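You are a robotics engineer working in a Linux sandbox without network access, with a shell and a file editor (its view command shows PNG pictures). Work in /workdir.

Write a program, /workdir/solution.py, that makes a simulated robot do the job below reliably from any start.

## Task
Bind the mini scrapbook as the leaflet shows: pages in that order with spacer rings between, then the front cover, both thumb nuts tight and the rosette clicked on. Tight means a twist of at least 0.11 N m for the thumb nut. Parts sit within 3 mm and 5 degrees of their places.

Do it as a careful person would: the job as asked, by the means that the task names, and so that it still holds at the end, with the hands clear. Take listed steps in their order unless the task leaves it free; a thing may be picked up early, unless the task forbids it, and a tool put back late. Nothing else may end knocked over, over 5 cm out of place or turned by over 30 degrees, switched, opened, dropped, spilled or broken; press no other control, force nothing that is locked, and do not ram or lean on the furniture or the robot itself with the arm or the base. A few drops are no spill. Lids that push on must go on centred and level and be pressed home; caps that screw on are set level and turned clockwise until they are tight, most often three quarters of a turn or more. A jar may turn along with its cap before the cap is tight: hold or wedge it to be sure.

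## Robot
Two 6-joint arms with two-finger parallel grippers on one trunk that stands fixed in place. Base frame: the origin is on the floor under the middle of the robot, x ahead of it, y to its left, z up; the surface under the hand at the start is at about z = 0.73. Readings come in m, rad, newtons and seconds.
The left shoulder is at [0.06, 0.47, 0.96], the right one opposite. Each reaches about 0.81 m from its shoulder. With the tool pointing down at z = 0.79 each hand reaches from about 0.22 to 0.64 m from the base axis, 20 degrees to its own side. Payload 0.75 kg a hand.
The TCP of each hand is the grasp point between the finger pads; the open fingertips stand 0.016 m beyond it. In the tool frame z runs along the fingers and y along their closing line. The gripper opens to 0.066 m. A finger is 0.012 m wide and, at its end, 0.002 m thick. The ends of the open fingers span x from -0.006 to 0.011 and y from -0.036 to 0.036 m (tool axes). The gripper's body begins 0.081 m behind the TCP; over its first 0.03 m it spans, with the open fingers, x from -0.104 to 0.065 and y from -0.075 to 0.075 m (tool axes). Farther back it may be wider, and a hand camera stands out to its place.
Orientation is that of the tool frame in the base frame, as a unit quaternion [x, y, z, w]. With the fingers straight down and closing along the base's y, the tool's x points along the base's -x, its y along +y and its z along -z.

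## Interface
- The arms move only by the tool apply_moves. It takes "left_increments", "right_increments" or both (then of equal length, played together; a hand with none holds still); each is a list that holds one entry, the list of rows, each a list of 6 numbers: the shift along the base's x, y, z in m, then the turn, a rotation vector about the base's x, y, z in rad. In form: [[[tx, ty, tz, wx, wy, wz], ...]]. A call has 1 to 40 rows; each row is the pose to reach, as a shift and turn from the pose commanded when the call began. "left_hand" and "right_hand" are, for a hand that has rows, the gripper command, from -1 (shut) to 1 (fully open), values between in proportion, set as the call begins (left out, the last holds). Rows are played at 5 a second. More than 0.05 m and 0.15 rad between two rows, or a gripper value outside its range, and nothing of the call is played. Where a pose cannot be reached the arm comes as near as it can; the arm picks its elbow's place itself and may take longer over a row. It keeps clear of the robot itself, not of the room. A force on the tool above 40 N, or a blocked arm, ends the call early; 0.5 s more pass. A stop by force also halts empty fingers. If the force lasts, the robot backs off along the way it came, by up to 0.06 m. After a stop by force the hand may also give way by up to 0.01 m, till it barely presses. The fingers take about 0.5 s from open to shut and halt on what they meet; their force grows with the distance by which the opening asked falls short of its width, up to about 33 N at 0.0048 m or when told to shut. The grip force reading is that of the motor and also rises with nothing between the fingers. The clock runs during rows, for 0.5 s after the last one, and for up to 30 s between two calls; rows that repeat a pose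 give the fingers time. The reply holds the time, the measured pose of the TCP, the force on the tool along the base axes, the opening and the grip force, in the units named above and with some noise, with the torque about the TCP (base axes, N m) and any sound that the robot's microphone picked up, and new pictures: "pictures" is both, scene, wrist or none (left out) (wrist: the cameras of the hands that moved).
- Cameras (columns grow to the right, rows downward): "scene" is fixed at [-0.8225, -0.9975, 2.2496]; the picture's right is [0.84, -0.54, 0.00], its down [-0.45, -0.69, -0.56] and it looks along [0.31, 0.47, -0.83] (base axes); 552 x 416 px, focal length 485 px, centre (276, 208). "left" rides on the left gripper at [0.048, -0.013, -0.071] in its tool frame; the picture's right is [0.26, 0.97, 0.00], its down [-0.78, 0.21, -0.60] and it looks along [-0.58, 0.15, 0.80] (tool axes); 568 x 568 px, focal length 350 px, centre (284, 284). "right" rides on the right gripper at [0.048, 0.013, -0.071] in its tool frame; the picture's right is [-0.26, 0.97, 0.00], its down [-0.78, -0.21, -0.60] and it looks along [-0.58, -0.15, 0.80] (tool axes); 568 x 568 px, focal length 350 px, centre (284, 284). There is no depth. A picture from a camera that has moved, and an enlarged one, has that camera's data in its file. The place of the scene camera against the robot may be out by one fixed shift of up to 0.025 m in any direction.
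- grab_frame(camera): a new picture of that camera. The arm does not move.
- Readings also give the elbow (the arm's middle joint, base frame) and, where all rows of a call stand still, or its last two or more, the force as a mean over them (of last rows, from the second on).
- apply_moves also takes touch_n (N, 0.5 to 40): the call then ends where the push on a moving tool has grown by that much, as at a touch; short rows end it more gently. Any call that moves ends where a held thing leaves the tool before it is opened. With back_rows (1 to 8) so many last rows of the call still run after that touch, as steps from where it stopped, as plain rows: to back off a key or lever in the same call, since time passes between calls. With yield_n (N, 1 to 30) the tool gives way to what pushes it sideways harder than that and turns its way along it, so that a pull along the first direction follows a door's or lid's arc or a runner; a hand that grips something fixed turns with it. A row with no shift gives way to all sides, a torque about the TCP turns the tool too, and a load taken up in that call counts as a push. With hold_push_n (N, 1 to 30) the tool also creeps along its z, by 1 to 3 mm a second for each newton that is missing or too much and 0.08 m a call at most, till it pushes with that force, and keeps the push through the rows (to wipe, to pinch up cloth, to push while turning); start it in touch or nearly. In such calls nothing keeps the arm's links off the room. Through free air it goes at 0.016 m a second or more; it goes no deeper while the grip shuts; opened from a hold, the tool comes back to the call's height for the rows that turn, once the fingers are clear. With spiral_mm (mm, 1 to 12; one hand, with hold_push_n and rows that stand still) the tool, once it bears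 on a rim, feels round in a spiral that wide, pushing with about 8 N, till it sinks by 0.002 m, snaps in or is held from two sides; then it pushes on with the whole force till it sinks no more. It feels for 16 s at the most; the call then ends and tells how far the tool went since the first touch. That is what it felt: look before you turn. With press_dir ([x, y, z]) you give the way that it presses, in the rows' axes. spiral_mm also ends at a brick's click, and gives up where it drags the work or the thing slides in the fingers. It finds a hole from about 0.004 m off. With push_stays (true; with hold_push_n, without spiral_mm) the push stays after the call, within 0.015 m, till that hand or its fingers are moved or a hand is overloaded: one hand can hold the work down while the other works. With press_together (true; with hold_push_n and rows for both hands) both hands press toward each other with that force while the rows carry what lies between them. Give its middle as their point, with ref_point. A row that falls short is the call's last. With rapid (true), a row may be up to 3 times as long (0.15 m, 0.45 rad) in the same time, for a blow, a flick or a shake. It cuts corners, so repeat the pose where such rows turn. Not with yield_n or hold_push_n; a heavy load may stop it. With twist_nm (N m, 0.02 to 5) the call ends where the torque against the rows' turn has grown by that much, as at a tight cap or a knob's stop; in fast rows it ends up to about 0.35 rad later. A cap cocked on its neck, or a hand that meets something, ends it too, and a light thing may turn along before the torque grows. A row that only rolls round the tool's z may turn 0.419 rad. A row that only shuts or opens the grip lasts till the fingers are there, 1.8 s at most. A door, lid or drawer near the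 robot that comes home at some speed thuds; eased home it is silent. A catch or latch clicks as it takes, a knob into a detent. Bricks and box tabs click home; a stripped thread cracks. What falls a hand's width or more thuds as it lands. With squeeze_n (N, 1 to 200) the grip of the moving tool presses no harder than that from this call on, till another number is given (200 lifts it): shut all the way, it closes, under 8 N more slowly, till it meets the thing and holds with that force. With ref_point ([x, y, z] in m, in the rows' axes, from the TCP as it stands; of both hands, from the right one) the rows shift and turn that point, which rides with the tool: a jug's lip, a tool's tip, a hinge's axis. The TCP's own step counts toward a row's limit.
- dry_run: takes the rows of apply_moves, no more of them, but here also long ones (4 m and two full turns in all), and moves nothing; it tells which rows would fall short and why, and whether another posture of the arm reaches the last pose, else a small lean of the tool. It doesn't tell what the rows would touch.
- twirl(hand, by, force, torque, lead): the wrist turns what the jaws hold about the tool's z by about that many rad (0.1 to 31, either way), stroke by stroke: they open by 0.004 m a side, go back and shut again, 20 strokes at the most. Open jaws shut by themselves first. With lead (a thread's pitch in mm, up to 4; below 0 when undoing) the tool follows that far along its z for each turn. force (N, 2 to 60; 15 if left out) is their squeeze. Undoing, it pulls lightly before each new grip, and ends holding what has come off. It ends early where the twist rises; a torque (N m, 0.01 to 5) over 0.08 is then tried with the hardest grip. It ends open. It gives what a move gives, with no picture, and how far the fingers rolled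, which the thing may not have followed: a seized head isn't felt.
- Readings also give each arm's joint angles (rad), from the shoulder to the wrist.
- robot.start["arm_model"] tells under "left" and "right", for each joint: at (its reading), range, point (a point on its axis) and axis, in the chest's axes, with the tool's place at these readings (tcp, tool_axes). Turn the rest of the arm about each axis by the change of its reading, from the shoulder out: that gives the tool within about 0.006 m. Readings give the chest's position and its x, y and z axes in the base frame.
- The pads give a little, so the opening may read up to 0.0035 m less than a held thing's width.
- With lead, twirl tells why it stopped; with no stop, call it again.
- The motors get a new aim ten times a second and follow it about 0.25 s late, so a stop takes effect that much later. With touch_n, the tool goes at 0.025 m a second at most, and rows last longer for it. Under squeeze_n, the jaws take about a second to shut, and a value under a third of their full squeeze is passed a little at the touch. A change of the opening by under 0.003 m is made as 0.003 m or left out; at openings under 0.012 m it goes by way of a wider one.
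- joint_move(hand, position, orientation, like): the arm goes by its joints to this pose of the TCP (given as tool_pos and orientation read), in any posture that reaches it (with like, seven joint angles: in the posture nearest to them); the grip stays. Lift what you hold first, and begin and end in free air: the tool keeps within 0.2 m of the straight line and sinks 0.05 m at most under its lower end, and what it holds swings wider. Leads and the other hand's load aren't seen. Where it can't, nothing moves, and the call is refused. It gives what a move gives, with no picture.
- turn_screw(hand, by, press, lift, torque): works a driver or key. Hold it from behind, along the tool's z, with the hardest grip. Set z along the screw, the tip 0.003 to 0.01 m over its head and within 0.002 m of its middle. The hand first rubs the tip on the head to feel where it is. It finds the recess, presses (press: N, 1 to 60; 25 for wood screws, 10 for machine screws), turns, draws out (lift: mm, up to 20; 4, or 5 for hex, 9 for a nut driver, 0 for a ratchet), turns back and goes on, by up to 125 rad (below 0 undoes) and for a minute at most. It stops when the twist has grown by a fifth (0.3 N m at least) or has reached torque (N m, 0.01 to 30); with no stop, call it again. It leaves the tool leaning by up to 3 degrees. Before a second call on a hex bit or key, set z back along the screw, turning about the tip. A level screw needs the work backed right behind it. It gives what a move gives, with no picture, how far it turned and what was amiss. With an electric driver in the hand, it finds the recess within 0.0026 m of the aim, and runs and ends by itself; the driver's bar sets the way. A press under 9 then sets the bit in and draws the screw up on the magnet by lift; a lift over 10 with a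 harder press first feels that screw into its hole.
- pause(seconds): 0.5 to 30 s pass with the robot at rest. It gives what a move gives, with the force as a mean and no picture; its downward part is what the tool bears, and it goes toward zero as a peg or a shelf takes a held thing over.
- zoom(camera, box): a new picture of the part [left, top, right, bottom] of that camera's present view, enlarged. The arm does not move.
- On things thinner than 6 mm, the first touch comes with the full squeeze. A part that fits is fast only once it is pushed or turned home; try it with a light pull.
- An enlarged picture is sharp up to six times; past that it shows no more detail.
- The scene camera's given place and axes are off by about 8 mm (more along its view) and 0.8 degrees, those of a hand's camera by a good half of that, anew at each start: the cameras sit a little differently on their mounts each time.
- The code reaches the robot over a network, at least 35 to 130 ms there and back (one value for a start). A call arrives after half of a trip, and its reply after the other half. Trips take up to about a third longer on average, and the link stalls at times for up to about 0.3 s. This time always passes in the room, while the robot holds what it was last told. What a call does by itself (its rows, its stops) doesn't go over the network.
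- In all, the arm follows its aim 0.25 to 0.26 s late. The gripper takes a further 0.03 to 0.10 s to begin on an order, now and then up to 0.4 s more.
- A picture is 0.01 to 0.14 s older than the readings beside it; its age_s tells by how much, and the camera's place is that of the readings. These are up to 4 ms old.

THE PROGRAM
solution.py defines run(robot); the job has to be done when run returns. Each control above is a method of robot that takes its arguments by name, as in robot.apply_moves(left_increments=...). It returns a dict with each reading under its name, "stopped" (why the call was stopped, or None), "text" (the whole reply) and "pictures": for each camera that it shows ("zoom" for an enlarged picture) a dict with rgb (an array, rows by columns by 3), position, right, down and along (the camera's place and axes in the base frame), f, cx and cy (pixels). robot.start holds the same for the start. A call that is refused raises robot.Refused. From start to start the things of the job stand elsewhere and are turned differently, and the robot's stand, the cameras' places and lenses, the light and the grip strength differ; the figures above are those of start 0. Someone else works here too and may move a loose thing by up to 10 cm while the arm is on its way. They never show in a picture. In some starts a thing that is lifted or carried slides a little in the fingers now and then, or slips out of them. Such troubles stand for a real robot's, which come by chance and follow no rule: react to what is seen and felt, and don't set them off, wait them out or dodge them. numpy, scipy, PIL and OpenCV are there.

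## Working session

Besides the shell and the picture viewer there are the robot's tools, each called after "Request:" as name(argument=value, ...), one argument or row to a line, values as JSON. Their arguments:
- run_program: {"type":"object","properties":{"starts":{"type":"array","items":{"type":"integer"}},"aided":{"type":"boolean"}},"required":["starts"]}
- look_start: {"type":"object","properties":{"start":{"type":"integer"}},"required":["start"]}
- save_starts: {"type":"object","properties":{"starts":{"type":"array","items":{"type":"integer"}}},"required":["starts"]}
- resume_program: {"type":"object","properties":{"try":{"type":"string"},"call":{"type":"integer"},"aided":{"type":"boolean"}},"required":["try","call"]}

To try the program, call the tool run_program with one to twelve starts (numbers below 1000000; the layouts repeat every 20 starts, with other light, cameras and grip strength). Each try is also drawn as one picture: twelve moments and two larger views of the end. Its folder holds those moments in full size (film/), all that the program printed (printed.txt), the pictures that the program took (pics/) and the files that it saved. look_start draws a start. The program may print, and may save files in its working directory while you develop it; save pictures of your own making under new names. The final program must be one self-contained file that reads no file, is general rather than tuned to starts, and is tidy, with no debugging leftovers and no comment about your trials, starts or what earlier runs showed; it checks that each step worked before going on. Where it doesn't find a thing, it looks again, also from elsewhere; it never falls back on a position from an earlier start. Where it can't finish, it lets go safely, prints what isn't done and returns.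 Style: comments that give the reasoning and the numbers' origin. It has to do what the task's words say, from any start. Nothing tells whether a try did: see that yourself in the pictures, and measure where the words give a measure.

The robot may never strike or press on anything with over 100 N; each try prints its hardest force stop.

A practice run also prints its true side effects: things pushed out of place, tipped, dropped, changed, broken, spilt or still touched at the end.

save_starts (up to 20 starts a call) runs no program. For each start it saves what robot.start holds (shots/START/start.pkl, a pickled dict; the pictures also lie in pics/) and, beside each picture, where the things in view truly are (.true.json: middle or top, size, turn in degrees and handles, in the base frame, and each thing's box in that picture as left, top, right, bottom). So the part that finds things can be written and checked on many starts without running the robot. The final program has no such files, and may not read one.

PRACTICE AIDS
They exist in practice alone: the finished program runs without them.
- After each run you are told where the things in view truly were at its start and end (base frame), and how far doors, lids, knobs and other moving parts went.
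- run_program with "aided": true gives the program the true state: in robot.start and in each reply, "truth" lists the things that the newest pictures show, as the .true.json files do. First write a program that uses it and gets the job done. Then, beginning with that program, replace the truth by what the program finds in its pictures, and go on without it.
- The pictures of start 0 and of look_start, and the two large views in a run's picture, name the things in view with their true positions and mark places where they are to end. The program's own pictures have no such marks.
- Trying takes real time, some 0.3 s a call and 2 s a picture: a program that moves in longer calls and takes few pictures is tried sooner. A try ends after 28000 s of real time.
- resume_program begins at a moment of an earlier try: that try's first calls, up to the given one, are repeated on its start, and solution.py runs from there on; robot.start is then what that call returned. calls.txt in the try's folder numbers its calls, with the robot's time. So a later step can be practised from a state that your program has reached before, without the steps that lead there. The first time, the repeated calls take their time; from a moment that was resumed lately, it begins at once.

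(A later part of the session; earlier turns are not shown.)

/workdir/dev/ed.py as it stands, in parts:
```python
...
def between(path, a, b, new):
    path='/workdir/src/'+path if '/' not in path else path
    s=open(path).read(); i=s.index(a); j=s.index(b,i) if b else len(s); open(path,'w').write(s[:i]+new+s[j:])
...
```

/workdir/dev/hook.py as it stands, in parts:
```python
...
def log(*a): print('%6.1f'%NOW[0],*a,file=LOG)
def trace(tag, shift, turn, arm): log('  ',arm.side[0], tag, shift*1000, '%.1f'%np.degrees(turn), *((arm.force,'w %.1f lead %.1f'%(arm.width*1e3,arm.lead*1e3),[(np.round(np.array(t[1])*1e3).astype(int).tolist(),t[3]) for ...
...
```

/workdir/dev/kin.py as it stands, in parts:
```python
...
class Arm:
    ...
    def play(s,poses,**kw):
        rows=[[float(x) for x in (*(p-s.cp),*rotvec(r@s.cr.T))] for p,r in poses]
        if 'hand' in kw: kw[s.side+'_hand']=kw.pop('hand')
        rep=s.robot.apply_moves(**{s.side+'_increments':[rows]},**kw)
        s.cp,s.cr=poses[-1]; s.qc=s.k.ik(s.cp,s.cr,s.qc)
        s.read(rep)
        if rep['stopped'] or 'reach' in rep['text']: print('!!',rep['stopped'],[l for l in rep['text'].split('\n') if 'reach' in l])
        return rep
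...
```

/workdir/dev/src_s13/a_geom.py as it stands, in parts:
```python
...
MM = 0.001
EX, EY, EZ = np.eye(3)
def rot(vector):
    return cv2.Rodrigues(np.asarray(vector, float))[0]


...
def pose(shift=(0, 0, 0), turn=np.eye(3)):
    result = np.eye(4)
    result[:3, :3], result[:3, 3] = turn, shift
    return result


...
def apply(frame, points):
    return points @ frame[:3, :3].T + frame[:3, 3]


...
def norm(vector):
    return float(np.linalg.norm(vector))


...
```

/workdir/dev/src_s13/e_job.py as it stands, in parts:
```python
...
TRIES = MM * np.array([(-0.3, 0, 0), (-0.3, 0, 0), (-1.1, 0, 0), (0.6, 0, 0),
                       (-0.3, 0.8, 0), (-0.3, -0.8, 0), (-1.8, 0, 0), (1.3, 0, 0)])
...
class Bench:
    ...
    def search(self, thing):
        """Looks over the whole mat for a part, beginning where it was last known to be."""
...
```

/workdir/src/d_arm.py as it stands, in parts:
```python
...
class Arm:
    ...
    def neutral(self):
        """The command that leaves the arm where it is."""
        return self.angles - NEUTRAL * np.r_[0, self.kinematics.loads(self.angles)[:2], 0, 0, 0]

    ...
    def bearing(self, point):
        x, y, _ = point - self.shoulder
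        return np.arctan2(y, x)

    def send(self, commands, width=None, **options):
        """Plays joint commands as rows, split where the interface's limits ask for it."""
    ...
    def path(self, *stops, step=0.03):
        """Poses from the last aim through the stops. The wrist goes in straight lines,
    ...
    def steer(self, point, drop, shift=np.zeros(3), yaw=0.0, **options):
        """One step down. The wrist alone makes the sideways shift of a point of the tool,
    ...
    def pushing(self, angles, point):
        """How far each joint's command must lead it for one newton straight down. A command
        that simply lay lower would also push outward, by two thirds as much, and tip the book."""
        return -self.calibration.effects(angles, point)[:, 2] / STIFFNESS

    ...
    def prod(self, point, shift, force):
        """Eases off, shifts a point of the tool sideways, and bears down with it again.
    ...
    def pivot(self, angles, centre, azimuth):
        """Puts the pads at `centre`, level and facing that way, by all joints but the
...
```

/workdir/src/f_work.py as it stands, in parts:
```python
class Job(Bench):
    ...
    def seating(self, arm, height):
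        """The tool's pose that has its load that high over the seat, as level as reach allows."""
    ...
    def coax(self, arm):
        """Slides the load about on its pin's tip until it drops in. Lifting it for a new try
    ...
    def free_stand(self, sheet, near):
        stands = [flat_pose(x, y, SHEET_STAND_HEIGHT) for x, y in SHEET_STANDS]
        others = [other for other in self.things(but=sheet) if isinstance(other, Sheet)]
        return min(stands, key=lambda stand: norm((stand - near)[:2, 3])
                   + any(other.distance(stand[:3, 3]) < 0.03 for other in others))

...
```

```bash
cd /workdir && sed -n 1,260p src/b_vision.py
```

```text
036: FULL aided run 12/12 bound (starts 100,101,102,106,107,109,110,113,115,116,118,119), 65 min. Page centres up to ~3 mm off the jig (101,119,106) -> consider squaring.
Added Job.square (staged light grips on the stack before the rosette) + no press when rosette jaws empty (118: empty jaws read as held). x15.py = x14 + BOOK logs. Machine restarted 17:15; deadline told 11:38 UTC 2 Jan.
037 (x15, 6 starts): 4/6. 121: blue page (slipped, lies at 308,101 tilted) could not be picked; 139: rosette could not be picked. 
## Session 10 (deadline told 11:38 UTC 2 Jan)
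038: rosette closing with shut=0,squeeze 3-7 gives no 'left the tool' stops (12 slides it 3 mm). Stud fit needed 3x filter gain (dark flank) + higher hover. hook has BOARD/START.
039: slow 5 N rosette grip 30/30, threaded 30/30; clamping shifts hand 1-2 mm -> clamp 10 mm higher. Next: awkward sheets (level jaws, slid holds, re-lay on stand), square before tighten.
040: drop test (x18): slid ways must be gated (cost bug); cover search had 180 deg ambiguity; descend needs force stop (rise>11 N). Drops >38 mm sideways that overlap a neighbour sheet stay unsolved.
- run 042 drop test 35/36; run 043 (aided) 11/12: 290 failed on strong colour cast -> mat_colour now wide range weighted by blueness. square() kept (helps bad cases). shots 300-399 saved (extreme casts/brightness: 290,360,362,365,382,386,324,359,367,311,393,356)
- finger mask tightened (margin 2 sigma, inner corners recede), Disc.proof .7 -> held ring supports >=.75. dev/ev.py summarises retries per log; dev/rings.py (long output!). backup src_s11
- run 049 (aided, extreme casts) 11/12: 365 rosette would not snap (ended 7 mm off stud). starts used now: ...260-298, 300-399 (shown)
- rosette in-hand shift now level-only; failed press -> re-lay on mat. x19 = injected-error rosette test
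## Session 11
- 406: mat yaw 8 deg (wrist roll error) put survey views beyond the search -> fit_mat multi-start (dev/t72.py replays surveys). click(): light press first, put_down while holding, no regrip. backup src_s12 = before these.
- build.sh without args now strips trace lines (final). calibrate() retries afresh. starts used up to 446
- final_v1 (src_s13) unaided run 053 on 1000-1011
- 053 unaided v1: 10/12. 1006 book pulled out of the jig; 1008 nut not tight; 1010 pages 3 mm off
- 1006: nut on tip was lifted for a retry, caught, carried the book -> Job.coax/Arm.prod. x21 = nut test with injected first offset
# ---------------------------------------------------------------------------
# The kit. Everything is told in the mat's frame: origin at the middle of its top,
# y along its length, z up. Sizes were measured in pictures of the kit.
# ---------------------------------------------------------------------------
MAT_HEIGHT = 0.748      # over the floor: the table's 0.73 m and the mat's 18 mm
MAT_HALF = np.array([0.153, 0.389])
GRID = 0.025
JIG = np.array([0.045, -0.005, 0.0])
SHEET_HALF_WIDTH, SHEET, RING = 0.029, 0.003, 0.006
HOLES = np.array([[-0.019, 0.056, 0.0], [0.019, 0.056, 0.0]])
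POST_RADIUS, POST_TOP = 0.0025, 0.060
STUD, STUD_RADIUS, STUD_HEIGHT = np.array([0.0, -0.048, SHEET]), 0.0022, 0.004
SHEET_STANDS = [(x, y) for y in (-0.2, 0.19) for x in (-0.1, 0.0, 0.1)]
RING_STANDS = [(x, y) for y in (-0.32, 0.32) for x in (-0.1, -0.05, 0.0, 0.05, 0.1)]
SHEET_STAND_HEIGHT, RING_STAND_HEIGHT = 0.007, 0.006

# The leaflet's order, from the back cover up.
PAGE_ORDER = ("pink", "yellow", "green", "blue", "purple")
SHEET_COLOURS = PAGE_ORDER + ("teal",)

# Hues as (log R/G, log B/G) against the grey mat, which cancels light and colour cast.
HUES = {
    "wood": (0.19, -0.29), "yellow": (0.19, -0.80), "blue": (-0.29, 0.28),
    "teal": (-0.39, -0.06), "pink": (0.42, 0.04), "purple": (0.27, 0.37),
    "green": (-0.28, -0.41), "red": (0.69, -0.01),
}


def hue_filter(colour):
    """RGB weights that give 0 on anything grey, shadows included, and 1 on this colour."""
    rgb = np.exp([HUES[colour][0], 0.0, HUES[colour][1]])
    weights = (rgb - rgb.mean()) / rgb.max()
    return weights / (weights @ weights)


BRIGHTNESS = np.full(3, 0.5)
ANY_CHANGE = np.zeros(3)
FILTERS = {colour: hue_filter(colour) for colour in HUES}

# One sample of an edge: its middle, its extent, the way out of the body, the RGB
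# weights that fall across it, how far it is trusted, and whether it is a thin dark line.
EDGE = np.dtype([("at", float, 3), ("along", float, 3), ("out", float, 3),
                 ("filter", float, 3), ("trust", float), ("line", bool)])


def edge_samples(at, along, out, weights=ANY_CHANGE, trust=1.0, line=False):
    samples = np.zeros(len(at), EDGE)
    for field, value in zip(EDGE.names, (at, along, out, weights, trust, line)):
        samples[field] = value
    return samples


def segment(start, end, out, weights=ANY_CHANGE, step=0.005, **more):
    start, end = np.asarray(start, float), np.asarray(end, float)
    count = max(1, round(norm(end - start) / step))
    share = 0.04 + 0.92 * (np.arange(count) + 0.5) / count
    return edge_samples(start + np.outer(share, end - start), 0.9 * (end - start) / count,
                        out, weights, **more)


def circle(centre, radius, weights=ANY_CHANGE, count=24, **more):
    angle = (np.arange(count) + 0.5) * 2 * np.pi / count
    out = np.c_[np.cos(angle), np.sin(angle), np.zeros(count)]
    return edge_samples(centre + radius * out, np.cross(EZ, out) * 2.5 * radius / count,
                        out, weights, **more)


def facing(samples, eye):
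    return ((eye - samples["at"]) * samples["out"]).sum(1) > 0


def near_side(samples, eye):
    return samples[facing(samples, eye)]


def far_side(samples, eye):
    return samples[~facing(samples, eye)]


def rectangle(low, high, height, weights):
    (x0, y0), (x1, y1) = low[:2], high[:2]
    corners = np.array([[x0, y0, height], [x1, y0, height], [x1, y1, height], [x0, y1, height]])
    return np.concatenate([segment(corners[i], corners[(i + 1) % 4], out, weights)
                           for i, out in enumerate((-EY, EX, EY, -EX))])


def top_rim(samples, eye):
    """A rim that faces the camera only borders the body's own side, so it counts less."""
    samples["trust"][facing(samples, eye)] = 0.3
    return samples


def flanks(foot, radius, height, eye, step=0.002):
    """The two outlines of an upright cylinder."""
    toward = (eye - foot) * [1, 1, 0]
    distance = max(norm(toward), 1.01 * radius)
    toward, share = toward / distance, radius / distance
    outs = [share * toward + side * np.sqrt(1 - share ** 2) * np.cross(EZ, toward)
            for side in (-1, 1)]
    return np.concatenate([segment(foot + radius * out, foot + radius * out + height * EZ,
                                   out, step=step) for out in outs])


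def pin(top, radius, length, eye):
    """A post's or the stud's end, whose chamfer takes 1 mm off the radius."""
    return np.concatenate([flanks(top - length * EZ, radius, length - 1.5 * MM, eye, 1.2 * MM),
                           circle(top, radius - MM, count=12)])


def box(centre, half_x, half_y, bottom, top):
    x, y = centre[:2]
    return np.array([(x - half_x, y - half_y, bottom), (x + half_x, y + half_y, top)])


class Thing:
    """A body with its origin at the middle of its underside; no place means not known."""
    boxes = ()
    roughness = 0.8 * MM    # how far its outline strays from the model's
    shows_depth = True      # whether its edges tell its height and tilt
    proof = 0.6             # share of its edges that a fit must find; absent things get 0.25

    def __init__(self, name, colour, place=None):
        self.name, self.colour, self.place = name, colour, place
        self.filter = FILTERS[colour]

    def corners(self, place):
        return apply(place, np.array([*product(*self.boxes[0].T)]))

    def distance(self, points):
        """From each of the points, which are given in the mat's frame."""
        local = apply(inv(self.place), points)
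        return np.min([np.linalg.norm(np.maximum(low - local, local - high).clip(0), axis=-1)
                       for low, high in self.boxes], axis=0)


class Mat(Thing):
    """The mat with its grid, the jig's four blocks and the stands."""

    def __init__(self):
        super().__init__("mat", "wood", np.eye(4))
        self.blocks = [box(JIG + way * np.array(at), *half, 0, 0.009) for way in (-1, 1) for at, half in
                       (((0.0345, 0, 0), (0.0045, 0.0106)), ((0, 0.073, 0), (0.0234, 0.0045)))]
        self.boxes = (self.blocks + [box(at, 0.004, 0.004, 0, RING_STAND_HEIGHT) for at in RING_STANDS]
                      + [box((x, y + bar), 0.02, 0.004, 0, SHEET_STAND_HEIGHT)
                         for x, y in SHEET_STANDS for bar in (-0.0275, 0.037)])
        faint = dict(step=0.0125, trust=0.7, line=True)
        self.grid = np.concatenate(
            [segment((x, -0.4, 0), (x, 0.4, 0), EX, **faint) for x in GRID * np.arange(-5, 6)]
            + [segment((-0.16, y, 0), (0.16, y, 0), EY, **faint) for y in GRID * np.arange(-15, 16)])

    def edges(self, eye):
        parts = [self.grid]
        for low, high in self.blocks:
            parts += [far_side(rectangle(low, high, high[2], self.filter), eye),
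                      near_side(rectangle(low, high, 0.0, self.filter), eye)]
        return np.concatenate(parts)


class BackCover(Thing):
    """Lies loose in the jig, with about 1 mm of play, and bears the two posts."""

    def __init__(self):
        super().__init__("back cover", "teal", pose(JIG))
        self.boxes = [box((0, 0), 0.0285, 0.0672, 0, SHEET)]
        self.boxes += [box(hole, 0.001, 0.001, 0, POST_TOP - MM) for hole in HOLES]

    def edges(self, eye):
        return np.concatenate([pin(hole + POST_TOP * EZ, POST_RADIUS, 0.018, eye) for hole in HOLES])


class Part(Thing):
    """A thing to be put on the book: its `key` point goes over a pin's tip, `lead_in` above
    its seat, and once it has sunk by `entry` it is surely on the pin."""
    carrier, slot, lead_in = None, None, None
    entry = 5 * MM
    hover = 0.022   # from how high over the tip the camera sees the pin past it
    give = 4.5 * MM     # by how much the opening may read under its width
    ends = (0.0,)   # the turns that its footprint does not tell apart
    catches = False     # whether it takes hold of its pin
    slant = np.radians(8)   # the most that it may seem to tilt on its seat

    def assign(self, carrier, slot, tip):
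        self.carrier, self.slot, self.lead_in = carrier, pose(slot), tip - slot[2]
        return self

    @property
    def seat(self):
        return self.carrier.place @ self.slot

    def grasp(self, place, sign, lean, slide=0.0):
        """The tool's pose for taking it at that place, and the point between the pads.

        The jaws are level, and their tips end `depth` under its lower side, or on the mat.
        The tips are 10 mm wide and lie 3.5 mm off the tool's axis.
        """
        point, azimuth = self.hold(sign)
        point = point + slide * EY
        low = apply(place, point) - abs(place[2, 0]) * self.width / 2 * EZ
        depth = min(self.depth, low[2] + 0.5 * MM)
        pad = np.array([3.5 * MM, 0, 16 * MM - (depth - 6.5 * MM * np.sin(lean)) / np.cos(lean)])
        return pose(low, leaning(yaw_of(place) + azimuth, lean)) @ pose(-pad), point

    def askew(self, held, sign):
        """Whether it sits so badly in the jaws that it has to be taken anew."""
        return False


class Sheet(Part):
    """A page or the front cover: 3 mm board with two holes; a page bears a photo 6 mm high."""
    turns = np.radians(np.arange(0, 360, 6))
    width, opening, squeeze = 2 * SHEET_HALF_WIDTH, 0.066, 20
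    key, depth = HOLES.mean(0), 5 * MM
    slant = np.radians(2)   # with one end on a block of the jig it tilts by 2.7 degrees
    proof = 0.73    # the long edges alone, which fit anywhere along them, give two thirds

    def __init__(self, colour):
        self.is_cover = colour == "teal"
        super().__init__("front cover" if self.is_cover else colour + " page", colour)
        if self.is_cover:
            self.boxes, self.ends = [box((0, 0), SHEET_HALF_WIDTH, 0.0675, 0, SHEET)], (0.0, np.pi)
        else:
            self.boxes = [box((0, 0.005), SHEET_HALF_WIDTH, 0.0625, 0, SHEET),
                          box((0, -0.0255), 0.02, 0.026, SHEET, SHEET + RING)]

    def hold(self, sign):
        """Edge to edge near the holes, and for the right hand just clear of the jig's blocks."""
        return np.array([0, 0.05 if sign > 0 else 0.034, SHEET / 2]), -sign * np.pi / 2

    def askew(self, held, sign):
        return abs(held[1, 2]) > np.radians(4) or abs(apply(inv(held), PAD) - self.hold(sign)[0])[1] > 8 * MM

    def edges(self, eye):
        parts = [top_rim(rectangle(*self.boxes[0], SHEET, self.filter), eye)]
        parts += [circle(hole + SHEET * EZ, 0.0032, count=12) for hole in HOLES]
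        if self.is_cover:
            parts.append(pin(STUD + STUD_HEIGHT * EZ, STUD_RADIUS, STUD_HEIGHT, eye))
        return np.concatenate(parts)

    def footprint(self, points):
        """Weights for its colour in a plan view: plain round the holes, none around it."""
        low, high = self.boxes[0][:, :2]
        outside = np.maximum(low - points, points - high).max(-1)
        picture = (np.abs(points - (0, 0 if self.is_cover else -0.025)) < (0.02, 0.03)).all(-1)
        inner = ((outside < 0) & ~picture) * (1.0 + (points[..., 1] > 0.045))
        outer = (outside > 0) & (outside < 0.012)
        return inner / inner.sum() - outer / outer.sum()


class Disc(Part):
    """A short upright cylinder with a hole, whose side runs from `foot` to `top`."""
    turns = (0.0,)
    key = np.zeros(3)
    proof = 0.7     # one that lies a few mm nearer along the line of sight gives two thirds

    def __init__(self, name, colour, place=None):
        super().__init__(name, colour, place)
        self.width = 2 * self.radius
        self.opening = self.width + 0.02
        self.boxes = [box((0, 0), 0.7 * self.radius, 0.7 * self.radius, self.foot, self.top - 0.2 * MM)]
```

```bash
cd /workdir && ls runs | tail -30 && for d in runs/054_*; do echo == $d; grep -E "OFFSET|prod|COAX| in " $d/log.txt | cut -c1-170; done | head -90
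```

```text
050_start403
050_start404
050_start405
050_start406
050_start407
051_start410
051_start412
051_start415
051_start421
051_start427
051_start446
052_start406
053_start1000
053_start1001
053_start1002
053_start1003
053_start1004
053_start1005
053_start1006
053_start1007
053_start1008
053_start1009
053_start1010
053_start1011
054_start1003
054_start1006
054_start1008
054_start1009
054_start448
054_start456
== runs/054_start1003
  80.3    l in [-0.4 -0.2 -5.2] 0.0 [ 2.2 -2.2  3.9] w 57.4 lead -4.2 []
  96.4 OFFSET [ 1.4 -1.4  0. ]
 208.8 OFFSET [0. 2. 0.]
 241.7    l in [ 2.5  0.7 -0.8] 0.0 [ 2.6 -3.5 10.5] w 16.1 lead 1.1 []
 245.4    l prod [1.8 0.7 2.6] 0.2 [-1.5  2.4  1.8] w 16.1 lead -9.8 []
 249.0    l prod [0.2 1.5 2.6] 0.4 [ 0.7 -0.7  4.4] w 16.1 lead -9.6 []
 252.8    l prod [-0.6  2.5  3. ] 0.6 [-4.   4.6  2.2] w 15.9 lead -9.2 []
 256.3    l prod [-1.3  1.8 -1.2] 0.5 [ 2.5 -3.   0.9] w 15.9 lead -12.2 []
 256.3 COAX True [(446, 33, 805, -96, 2), (408, 33, 810, 103, 2)]
 365.8 TEXT stopped in row 9 (left hand): the torque grew by the amount asked; the commanded pose is now the measured one
 370.3 TEXT stopped in row 6 (left hand): the torque grew by the amount asked; the commanded pose is now the measured one
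 375.3 TEXT stopped in row 6 (left hand): the torque grew by the amount asked; the commanded pose is now the measured one
 380.3 TEXT stopped in row 6 (left hand): the torque grew by the amount asked; the commanded pose is now the measured one
 410.1 TEXT stopped in row 9 (left hand): the torque grew by the amount asked; the commanded pose is now the measured one
 418.6 TEXT stopped in row 6 (left hand): the torque grew by the amount asked; the commanded pose is now the measured one
 423.6 TEXT stopped in row 6 (left hand): the torque grew by the amount asked; the commanded pose is now the measured one
== runs/054_start1006
  78.3    l in [-0.8  0.1 -6.2] 0.0 [-7.2  5.4  3.5] w 57.4 lead -7.5 []
 103.2 OFFSET [-2.  0.  0.]
 130.9    r in [-0.7 -2.2 -0. ] 0.0 [-5.6 -4.9  5.1] w 16.8 lead -6.8 []
 134.6    r prod [-3.8 -2.7 -1.3] 0.2 [-10.2  -9.6   1.4] w 16.0 lead -12.9 []
 134.6 COAX True [(544, -20, 810, 74, 25)]
 313.9 OFFSET [ 1.4 -1.4  0. ]
 489.5 TEXT stopped in row 12 (right hand): the torque grew by the amount asked; the commanded pose is now the measured one
 506.1 TEXT stopped in row 6 (right hand): the torque grew by the amount asked; the commanded pose is now the measured one
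 529.1 TEXT stopped in row 5 (right hand): the torque grew by the amount asked; the commanded pose is now the measured one
 564.0 TEXT stopped in row 8 (right hand): the torque grew by the amount asked; the commanded pose is now the measured one
 568.9 TEXT stopped in row 6 (right hand): the torque grew by the amount asked; the commanded pose is now the measured one
 573.0 TEXT stopped in row 5 (right hand): the torque grew by the amount asked; the commanded pose is now the measured one
 577.0 TEXT stopped in row 6 (right hand): the torque grew by the amount asked; the commanded pose is now the measured one
== runs/054_start1008
  78.6    l in [-0.6  0.1 -5.1] 0.0 [-1.1  0.4  4.2] w 57.3 lead -3.8 []
  92.2 OFFSET [2. 0. 0.]
 120.3    r in [1.8 1.6 0. ] 0.0 [ 5.6  8.4 11.4] w 16.1 lead 0.3 []
 124.2    r prod [-1.9 -2.4  0.1] -0.7 [-5.3 -7.5 -1.2] w 15.8 lead -14.1 []
 124.2 COAX True [(446, -20, 811, 77, 1)]
 211.8 OFFSET [-1.4  1.4  0. ]
 236.2    r in [-2.1 -0.7 -0.1] 0.0 [1.8 1.5 6.8] w 15.8 lead -3.8 []
 239.9    r prod [-0.1 -0.6 -1.2] 0.1 [ -7.9 -10.6   0.6] w 15.8 lead -10.5 []
 239.9 COAX True [(446, -19, 805, -98, 0), (408, -20, 809, 81, 0)]
 346.2 TEXT stopped in row 14 (right hand): the torque grew by the amount asked; the commanded pose is now the measured one
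 350.9 TEXT stopped in row 6 (right hand): the torque grew by the amount asked; the commanded pose is now the measured one
 355.0 TEXT stopped in row 6 (right hand): the torque grew by the amount asked; the commanded pose is now the measured one
 359.2 TEXT stopped in row 6 (right hand): the torque grew by the amount asked; the commanded pose is now the measured one
 389.1 TEXT stopped in row 5 (right hand): the torque grew by the amount asked; the commanded pose is now the measured one
 392.9 TEXT stopped in row 5 (right hand): the torque grew by the amount asked; the commanded pose is now the measured one
== runs/054_start1009
  82.2    l in [-0.6  0.5 -4.7] 0.0 [-11.2   7.9   2.8] w 57.4 lead -8.6 []
  98.1 OFFSET [-1.4  1.4  0. ]
 281.4 OFFSET [-0. -2.  0.]
 305.1    r in [4.2 0.5 1.2] 0.0 [2.3 2.7 6.2] w 15.8 lead -1.9 []
 308.7    r prod [ 0.7 -1.   4.2] -0.0 [-6.2 -5.1  1.1] w 15.8 lead -11.5 []
 312.2    r prod [-0.9 -0.  -0.5] -0.1 [-4.8 -5.   3. ] w 15.8 lead -12.3 []
 312.2 COAX True [(507, -19, 809, 163, 1)]
 458.9 TEXT stopped in row 4 (right hand): the torque grew by the amount asked; the commanded pose is now the measured one
 462.6 TEXT stopped in row 5 (right hand): the torque grew by the amount asked; the commanded pose is now the measured one
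 466.3 TEXT stopped in row 5 (right hand): the torque grew by the amount asked; the commanded pose is now the measured one
 497.6 TEXT stopped in row 8 (right hand): the torque grew by the amount asked; the commanded pose is now the measured one
 501.8 TEXT stopped in row 6 (right hand): the torque grew by the amount asked; the commanded pose is now the measured one
 505.8 TEXT stopped in row 6 (right hand): the torque grew by the amount asked; the commanded pose is now the measured one
 509.8 TEXT stopped in row 6 (right hand): the torque grew by the amount asked; the commanded pose is now the measured one
== runs/054_start448
  77.7    l in [-0.6  0.1 -4.8] 0.0 [ 2.7 -2.1  3.7] w 57.5 lead -5.4 []
  90.1 OFFSET [2. 0. 0.]
 204.8 OFFSET [-1.4  1.4  0. ]
 230.7    r in [-1.3  1.   0.1] 0.0 [-1.7 -2.6  6.8] w 16.0 lead -0.9 []
 234.4    r prod [-1.  -0.7 -1. ] 0.5 [-11.2 -13.4  -0.7] w 16.0 lead -10.4 []
 234.4 COAX True [(407, -19, 809, 84, 1)]
 338.7 TEXT stopped in row 9 (right hand): the torque grew by the amount asked; the commanded pose is now the measured one
 343.2 TEXT stopped in row 6 (right hand): the torque grew by the amount asked; the commanded pose is now the measured one
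 347.4 TEXT stopped in row 6 (right hand): the torque grew by the amount asked; the commanded pose is now the measured one
 351.5 TEXT stopped in row 6 (right hand): the torque grew by the amount asked; the commanded pose is now the measured one
 381.8 TEXT stopped in row 14 (right hand): the torque grew by the amount asked; the commanded pose is now the measured one
 386.2 TEXT stopped in row 5 (right hand): the torque grew by the amount asked; the commanded pose is now the measured one
 390.0 TEXT stopped in row 6 (right hand): the torque grew by the amount asked; the commanded pose is now the measured one
 394.0 TEXT stopped in row 6 (right hand): the torque grew by the amount asked; the commanded pose is now the measured one
== runs/054_start456
  80.5    l in [-0.8 -0.6 -1.6] 0.0 [-0.4  2.2  3.4] w 57.6 lead -7.6 []
  90.2    l in [-0.2 -0.1 -4.9] 0.0 [ 2.9 -2.1  3.5] w 57.6 lead -6.0 []
 109.7 OFFSET [2. 0. 0.]
 293.1 OFFSET [-1.4  1.4  0. ]
 316.4    r in [-1.8  1.  -0.1] 0.0 [ 5.4  6.1 13.1] w 16.9 lead 0.7 []
 319.9    r prod [-3.1 -1.1 -0.8] 1.5 [4.7 5.7 1.6] w 16.6 lead -11.3 []
 319.9 COAX True [(506, -20, 809, 88, 2)]
 493.4 TEXT stopped in row 12 (right hand): the torque grew by the amount asked; the commanded pose is now the measured one
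 498.1 TEXT stopped in row 6 (right hand): the torque grew by the amount asked; the commanded pose is now the measured one
 502.2 TEXT stopped in row 5 (right hand): the torque grew by the amount asked; the commanded pose is now the measured one
 506.7 TEXT stopped in row 5 (right hand): the torque grew by the amount asked; the commanded pose is now the measured one
 539.4 TEXT stopped in row 13 (right hand): the torque grew by the amount asked; the commanded pose is now the measured one
```

```bash
cd /workdir && sed -n 260,340p src/b_vision.py; ls runs/053_start1008; tail -5 runs/053_start1008/calls.txt; wc -l runs/053_start1008/calls.txt
```

```text
    def hold(self, sign):
        return (self.foot + self.top) / 2 * EZ, 0.0

    def edges(self, eye):
        return np.concatenate([
            circle(self.top * EZ, self.radius), circle(self.top * EZ, self.bore, count=12),
            flanks(self.foot * EZ, self.radius, self.top - self.foot, eye),
            near_side(circle(self.foot * EZ, self.radius, trust=0.3), eye)])

    def footprint(self, points):
        away = np.linalg.norm(points, axis=-1) - self.radius
        inner, outer = away < -MM, (away > 4 * MM) & (away < 9 * MM)
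        return inner / inner.sum() - 0.7 * outer / outer.sum()


class Ring(Disc):
    radius, foot, top, bore = 0.0075, 0.0, RING, 0.003
    depth, squeeze = 5 * MM, 30

    def __init__(self, place):
        super().__init__("spacer ring", "wood", place)


class Nut(Disc):
    """A 16-sided brass nut on a collar 3 mm high."""
    radius, foot, top, bore = 0.0089, 0.003, 0.011, 0.0027
    pitch, travel = 0.0008, 0.0048
    give = 3.3 * MM     # the collar reads 4.5 mm less than the flats
    depth, squeeze, entry, catches = 5 * MM, 30, 3.5 * MM, True

    def __init__(self):
        super().__init__("thumb nut", "yellow")
        self.stance = None          # the arm's joints with the open jaws round it
        self.droop = np.zeros(3)    # how far from their aim the pads come to turn it
        self.drift = np.zeros(3)    # how their aim must move for each flat, for them not to

    @property
    def waist(self):
        """Where the pads turn it; their lowest corner then clears the cover by 3 mm."""
        return apply(self.seat, 8.5 * MM * EZ)


class Rosette(Disc):
    """A soft rose on a brass socket; its ragged outline averages to a circle 12 mm up."""
    radius, foot, top = 0.0145, 0.006, 0.014
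    depth, entry, hover, catches = 7 * MM, 3 * MM, 0.034, True
    # Under 8 N the jaws close slowly, so it does not squirt out of them; it squashes to 21 mm.
    squeeze, give = 5, 0.011
    clamp = 0.022   # the opening for a firm grip that cannot crush it
    roughness, shows_depth, proof = 6 * MM, False, Thing.proof

    def __init__(self):
        super().__init__("rosette", "red")
        self.width, self.opening = 0.0265, 0.042

    def edges(self, eye):
        return circle(0.012 * EZ, self.radius, 2 * self.filter, 48)   # it is a dark red


class Stud(Thing):
    """The brass stud on the front cover that takes the rosette."""

    def __init__(self):
        super().__init__("stud", "yellow")
        self.boxes = [box((0, 0), MM, MM, 0, STUD_HEIGHT - MM)]

    def edges(self, eye):
        shaded = 3 * self.filter    # the hand's shadow leaves a third of the light
        return np.concatenate([far_side(circle(2.8 * MM * EZ, STUD_RADIUS, shaded), eye),
                               near_side(circle(0 * EZ, STUD_RADIUS, shaded), eye),
                               flanks(0 * EZ, STUD_RADIUS, 2.5 * MM, eye, 1.2 * MM)])


def visible_edges(things, eye, others=()):
    """The things' edge samples in the mat's frame, less those that any body hides."""
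    parts = []
    for thing in things:
        samples = thing.edges(apply(inv(thing.place), eye))
        samples["at"] = apply(thing.place, samples["at"])
        for field in ("along", "out"):
calls.txt
film
film.png
pics
printed.txt
solution.py
1032 1424.9 s apply_moves
1033 1425.0 s zoom
1034 1426.2 s apply_moves
1035 1428.7 s apply_moves
1036 1429.4 s apply_moves
1036 runs/053_start1008/calls.txt
```

```bash
cd /workdir && cat dev/ed.py && python3 - <<'E'
import sys; sys.path.insert(0,'dev')
from ed import *
between(D,'    def prod(self','    def pivot(self','''    def prod(self, goal, point, force):
        """Eases off, steers a point of the tool over its goal, and bears down with it again.
        The wrist keeps its last command, so that small shifts add up against its play."""
        self.send([np.r_[self.neutral[:3], self.command[3:]]] * 2)
        self.steer(point, 0, -0.85 * self.miss(goal, point)[0])
        trace('eased', *self.miss(goal, point), self)
        eased = self.command
        if self.send([eased + force * self.pushing(self.angles, point)] * 2):
            self.send([np.r_[self.neutral[:3], eased[3:]]])
        self.goal = self.angles

''')
between(F,'    def coax(self','    def free_stand(self','''    def coax(self, arm):
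        """Slides the load about on its pin's tip until it drops in. Lifting it for a new try
        is the last resort, since the hand dips as it sets off and the part may catch just then."""
        part = arm.load
        goal, key = self.seating(arm, part.lead_in - part.entry), apply(arm.held, part.key)
        for offset in TRIES:
            arm.prod(pose(rot(arm.bearing(goal[:3, 3]) * EZ) @ offset) @ goal, key, 5.5)
            miss = arm.miss(goal, key)[0]
            trace('prod', miss, 0, arm)
            sunk = arm.snapped or miss[2] < part.entry / 3
            if arm.snapped or sunk and norm(miss[:2]) < 2 * MM:
                break
        return sunk

''')
E
grep -n "def prod" -A12 src/d_arm.py; grep -n "def coax" -A16 src/f_work.py
```

```text
def sub(path, old, new, count=1):
    path='/workdir/src/'+path if '/' not in path else path
    s=open(path).read(); assert s.count(old)==count,(path,old[:60],s.count(old))
    open(path,'w').write(s.replace(old,new))
def between(path, a, b, new):
    path='/workdir/src/'+path if '/' not in path else path
    s=open(path).read(); i=s.index(a); j=s.index(b,i) if b else len(s); open(path,'w').write(s[:i]+new+s[j:])
A,B,C,D,E,F,Z='a_geom.py b_vision.py c_find.py d_arm.py e_job.py f_work.py z_run.py'.split()
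420:    def prod(self, goal, point, force):
421-        """Eases off, steers a point of the tool over its goal, and bears down with it again.
422-        The wrist keeps its last command, so that small shifts add up against its play."""
423-        self.send([np.r_[self.neutral[:3], self.command[3:]]] * 2)
424-        self.steer(point, 0, -0.85 * self.miss(goal, point)[0])
425-        trace('eased', *self.miss(goal, point), self)
426-        eased = self.command
427-        if self.send([eased + force * self.pushing(self.angles, point)] * 2):
428-            self.send([np.r_[self.neutral[:3], eased[3:]]])
429-        self.goal = self.angles
430-
431-    def pivot(self, angles, centre, azimuth):
432-        """Puts the pads at `centre`, level and facing that way, by all joints but the
186:    def coax(self, arm):
187-        """Slides the load about on its pin's tip until it drops in. Lifting it for a new try
188-        is the last resort, since the hand dips as it sets off and the part may catch just then."""
189-        part = arm.load
190-        goal, key = self.seating(arm, part.lead_in - part.entry), apply(arm.held, part.key)
191-        for offset in TRIES:
192-            arm.prod(pose(rot(arm.bearing(goal[:3, 3]) * EZ) @ offset) @ goal, key, 5.5)
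193-            miss = arm.miss(goal, key)[0]
194-            trace('prod', miss, 0, arm)
195-            sunk = arm.snapped or miss[2] < part.entry / 3
196-            if arm.snapped or sunk and norm(miss[:2]) < 2 * MM:
197-                break
198-        return sunk
199-
200-    def free_stand(self, sheet, near):
201-        stands = [flat_pose(x, y, SHEET_STAND_HEIGHT) for x, y in SHEET_STANDS]
202-        others = [other for other in self.things(but=sheet) if isinstance(other, Sheet)]
```

```bash
cd /workdir && cat dev/x14.py dev/x19.py; sed -n 880,1036p runs/053_start1008/calls.txt | awk '{printf "%s %s %s | ", $1,$2,substr($4,1,5)} END{print ""}'
```

```text
def run(robot):
    robot=Spy(robot,13000); job=Job(robot)
    try:
        job.bind(); print('bound')
    except Exception: log(traceback.format_exc()); print(traceback.format_exc()[-200:])
    job.withdraw(); save(job,'job.pkl')
    import resource; print('cpu %.0f'%time.process_time(),'MB',resource.getrusage(0).ru_maxrss//1024,'real %.0f'%(time.time()-robot.t0))
def run(robot):
    robot=Spy(robot,2400); job=Job(robot)
    try:
        job.prepare()
        cover=job.sheets[-1]; job.stack(cover.assign(job.back,SHEET*EZ,POST_TOP))
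        R=job.rosette; R.assign(job.stud,0*EZ,STUD_HEIGHT)
        me=Job.measure; mo=Job.put_down; state={'on':True,'true':None}
        err=MM*np.array([(2.2,0,0),(2.2,0,-2.3),(-2.0,0,-2.3),(0,1.8,0),(0,-2,-2.3),(-2,0,0)][START%6])
        def measure(self,arm,view,resting=False):
            if arm.load is not R or not state['on']: return me(self,arm,view,resting)
            if state['true'] is not None: arm.held=state['true']
            r=me(self,arm,view,resting); state['true']=arm.held
            arm.held=inv(arm.tool)@pose(rot(arm.bearing(arm.tool[:3,3])*EZ)@err)@arm.tool@arm.held; log('INJECT',err*1e3); return r
        rl=Job.release
        def release(self,arm):
            if arm.load is R: state['on']=False
            rl(self,arm)
        Job.measure=measure; Job.release=release
        job.click(R); print('clicked',err*1e3)
    except Exception: log(traceback.format_exc()); print(traceback.format_exc()[-200:])
    job.withdraw()
880 1045.0 apply | 881 1046.4 apply | 882 1050.2 apply | 883 1052.4 apply | 884 1057.8 apply | 885 1060.2 apply | 886 1066.1 apply | 887 1068.3 apply | 888 1073.7 apply | 889 1074.7 apply | 890 1077.5 apply | 891 1078.5 apply | 892 1079.9 apply | 893 1081.3 apply | 894 1082.3 apply | 895 1083.8 apply | 896 1087.2 apply | 897 1089.4 apply | 898 1093.4 apply | 899 1095.8 apply | 900 1100.0 apply | 901 1102.2 apply | 902 1108.5 apply | 903 1109.5 apply | 904 1110.7 apply | 905 1112.1 apply | 906 1112.2 zoom | 907 1114.8 apply | 908 1115.8 apply | 909 1117.2 apply | 910 1118.6 apply | 911 1119.6 apply | 912 1121.0 apply | 913 1127.6 apply | 914 1129.8 apply | 915 1133.2 apply | 916 1135.5 apply | 917 1141.2 apply | 918 1143.5 apply | 919 1148.9 apply | 920 1149.9 apply | 921 1152.7 apply | 922 1154.1 apply | 923 1155.1 apply | 924 1156.4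 apply | 925 1157.2 apply | 926 1158.0 apply | 927 1158.8 apply | 928 1160.2 apply | 929 1164.8 apply | 930 1167.0 apply | 931 1172.0 apply | 932 1174.2 apply | 933 1177.6 apply | 934 1179.8 apply | 935 1185.6 apply | 936 1186.6 apply | 937 1187.8 apply | 938 1189.2 apply | 939 1189.3 zoom | 940 1191.8 apply | 941 1192.8 apply | 942 1194.2 apply | 943 1195.6 apply | 944 1196.6 apply | 945 1197.4 apply | 946 1198.8 apply | 947 1203.8 apply | 948 1206.0 apply | 949 1211.0 apply | 950 1213.2 apply | 951 1218.6 apply | 952 1221.0 apply | 953 1226.8 apply | 954 1227.8 apply | 955 1230.6 apply | 956 1231.7 apply | 957 1233.1 apply | 958 1234.5 apply | 959 1235.4 apply | 960 1236.2 apply | 961 1237.6 apply | 962 1243.4 apply | 963 1245.6 apply | 964 1250.2 apply | 965 1252.4 apply | 966 1256.6 apply | 967 1258.8 apply | 968 1262.2 apply | 969 1263.2 apply | 970 1264.5 apply | 971 1265.8 apply | 972 1265.9 zoom | 973 1268.4 apply | 974 1269.5 apply | 975 1271.1 apply | 976 1272.5 apply | 977 1273.5 apply | 978 1274.9 apply | 979 1279.1 apply | 980 1281.4 apply | 981 1287.0 apply | 982 1289.2 apply | 983 1293.8 apply | 984 1296.2 apply | 985 1300.8 apply | 986 1301.8 apply | 987 1304.6 apply | 988 1305.7 apply | 989 1307.1 apply | 990 1308.3 apply | 991 1309.3 apply | 992 1310.2 apply | 993 1311.6 apply | 994 1316.2 apply | 995 1318.5 apply | 996 1323.0 apply | 997 1325.3 apply | 998 1330.8 apply | 999 1333.0 apply | 1000 1337.8 apply | 1001 1340.0 apply | 1002 1345.0 apply | 1003 1347.3 apply | 1004 1351.5 apply | 1005 1353.8 apply | 1006 1358.2 apply | 1007 1360.5 apply | 1008 1365.2 apply | 1009 1367.5 apply | 1010 1371.3 apply | 1011 1373.5 apply | 1012 1378.1 apply | 1013 1380.3 apply | 1014 1384.9 apply | 1015 1385.9 apply | 1016 1388.5 apply | 1017 1389.5 apply | 1018 1390.9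 apply | 1019 1392.5 apply | 1020 1393.3 apply | 1021 1394.1 apply | 1022 1395.7 apply | 1023 1400.3 apply | 1024 1402.7 apply | 1025 1408.5 apply | 1026 1410.7 apply | 1027 1414.9 apply | 1028 1417.1 apply | 1029 1421.3 apply | 1030 1422.3 apply | 1031 1423.5 apply | 1032 1424.9 apply | 1033 1425.0 zoom | 1034 1426.2 apply | 1035 1428.7 apply | 1036 1429.4 apply | 
```

```bash
cd /workdir && cat dev/t75.py; python3 - <<'E'
import glob,re,collections
import numpy as np
res=collections.defaultdict(list)
for f in sorted(glob.glob('runs/04[3-9]_*/log.txt')+glob.glob('runs/05*/log.txt')):
    mode=None; back=None; stop=False
    for l in open(f):
        if '> run_down' in l: mode='run'
        if '> tighten' in l: mode='tight'
        if ' back ' in l and 'az' in l:
            back=(float(l.split()[0]),float(re.search(r'az (-?\d+)',l).group(1))); stop=False
        if 'TEXT stopped' in l: stop=True
        if ' turn ' in l and 'az' in l and back:
            w=float(re.search(r' w ([\d.]+)',l).group(1)); az=float(re.search(r'az (-?\d+)',l).group(1))
            res[mode,w>20,round((back[1]-az)/22.5),stop].append(float(l.split()[0])-back[0])
for k in sorted(res): 
    v=np.array(res[k]); print(k,len(v),np.percentile(v,[0,10,50,90,100]).round(1))
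E
```

```text
import glob,re,collections,sys,numpy as np
pat=re.compile(r'(back|turn) (\S+) (\S+) z(\S+) az (\S+) lean (\S+) w (\S+) g (\S+) tw (\S+) e \[(.*?)\]')
runs=[]; cnt=collections.Counter(); S=collections.defaultdict(list)
for f in sorted(glob.glob('/workdir/runs/0[345]*_start*/log.txt')):
    if int(f.split('/')[-2][:3])<int(sys.argv[1]): continue
    mode=None; cur=[]; b=None
    for l in open(f):
        if '> run_down' in l: mode='run'
        if '> tighten' in l: mode='tight'
        m=pat.search(l)
        if not m: continue
        if m[1]=='back': b=m; continue
        if b is None: continue
        B=np.array([float(x) for x in b.groups()[1:4]]); A=np.array([float(x) for x in m.groups()[1:4]]); w=float(m[7])
        kind='open' if w>22 else 'collar' if w<14.5 else 'ok'; cnt[mode,kind]+=1; S[mode,kind].append(np.r_[B,A])
        if kind!='ok': cur.append((kind,B,A,b[10],m[10],b[5],m[5]))
        elif cur: runs.append((len(cur),f.split('/')[-2],mode,cur)); cur=[]
print(cnt); print(collections.Counter((r[2],r[0]) for r in runs))
np.set_printoptions(precision=1,suppress=True)
for k,v in S.items(): print(k,np.mean(v,0),np.std(v,0))
for r in sorted(runs,key=lambda r:-r[0])[:int(sys.argv[2])]:
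    print(r[1],r[2])
    for c in r[3]: print('   ',*c)
('run', False, 1, False) 11 [1.5 1.6 1.6 1.8 1.8]
('run', False, 2, False) 1 [2.1 2.1 2.1 2.1 2.1]
('run', False, 3, False) 325 [2.3 2.4 2.4 2.5 2.8]
('run', False, 4, False) 249 [1.9 2.1 2.4 2.5 3. ]
('run', False, 5, False) 132 [2.1 2.2 2.3 2.6 2.8]
('run', False, 6, False) 410 [2.3 2.4 2.4 2.8 3. ]
('run', True, 3, False) 15 [2.1 2.1 2.2 2.2 2.3]
('run', True, 4, False) 6 [1.8 1.9 2.2 2.3 2.4]
('run', True, 5, False) 4 [2.  2.  2.1 2.2 2.2]
('run', True, 6, False) 5 [2.1 2.1 2.2 2.6 2.8]
('tight', False, 0, True) 37 [2.4 2.4 2.6 2.8 3.3]
('tight', False, 1, False) 109 [2.  2.  2.4 2.9 3.7]
('tight', False, 1, True) 111 [2.7 2.9 3.4 4.1 4.7]
('tight', False, 2, False) 8 [2.8 3.  3.9 4.5 4.8]
('tight', False, 2, True) 24 [3.7 4.4 5.2 5.9 6.1]
('tight', False, 3, False) 110 [3.5 4.  4.8 5.6 6.5]
('tight', False, 3, True) 12 [4.6 5.5 6.1 6.4 6.9]
('tight', True, 1, False) 9 [1.8 1.8 1.9 2.3 2.5]
('tight', True, 3, False) 8 [3.4 3.4 4.6 5.5 5.8]
```

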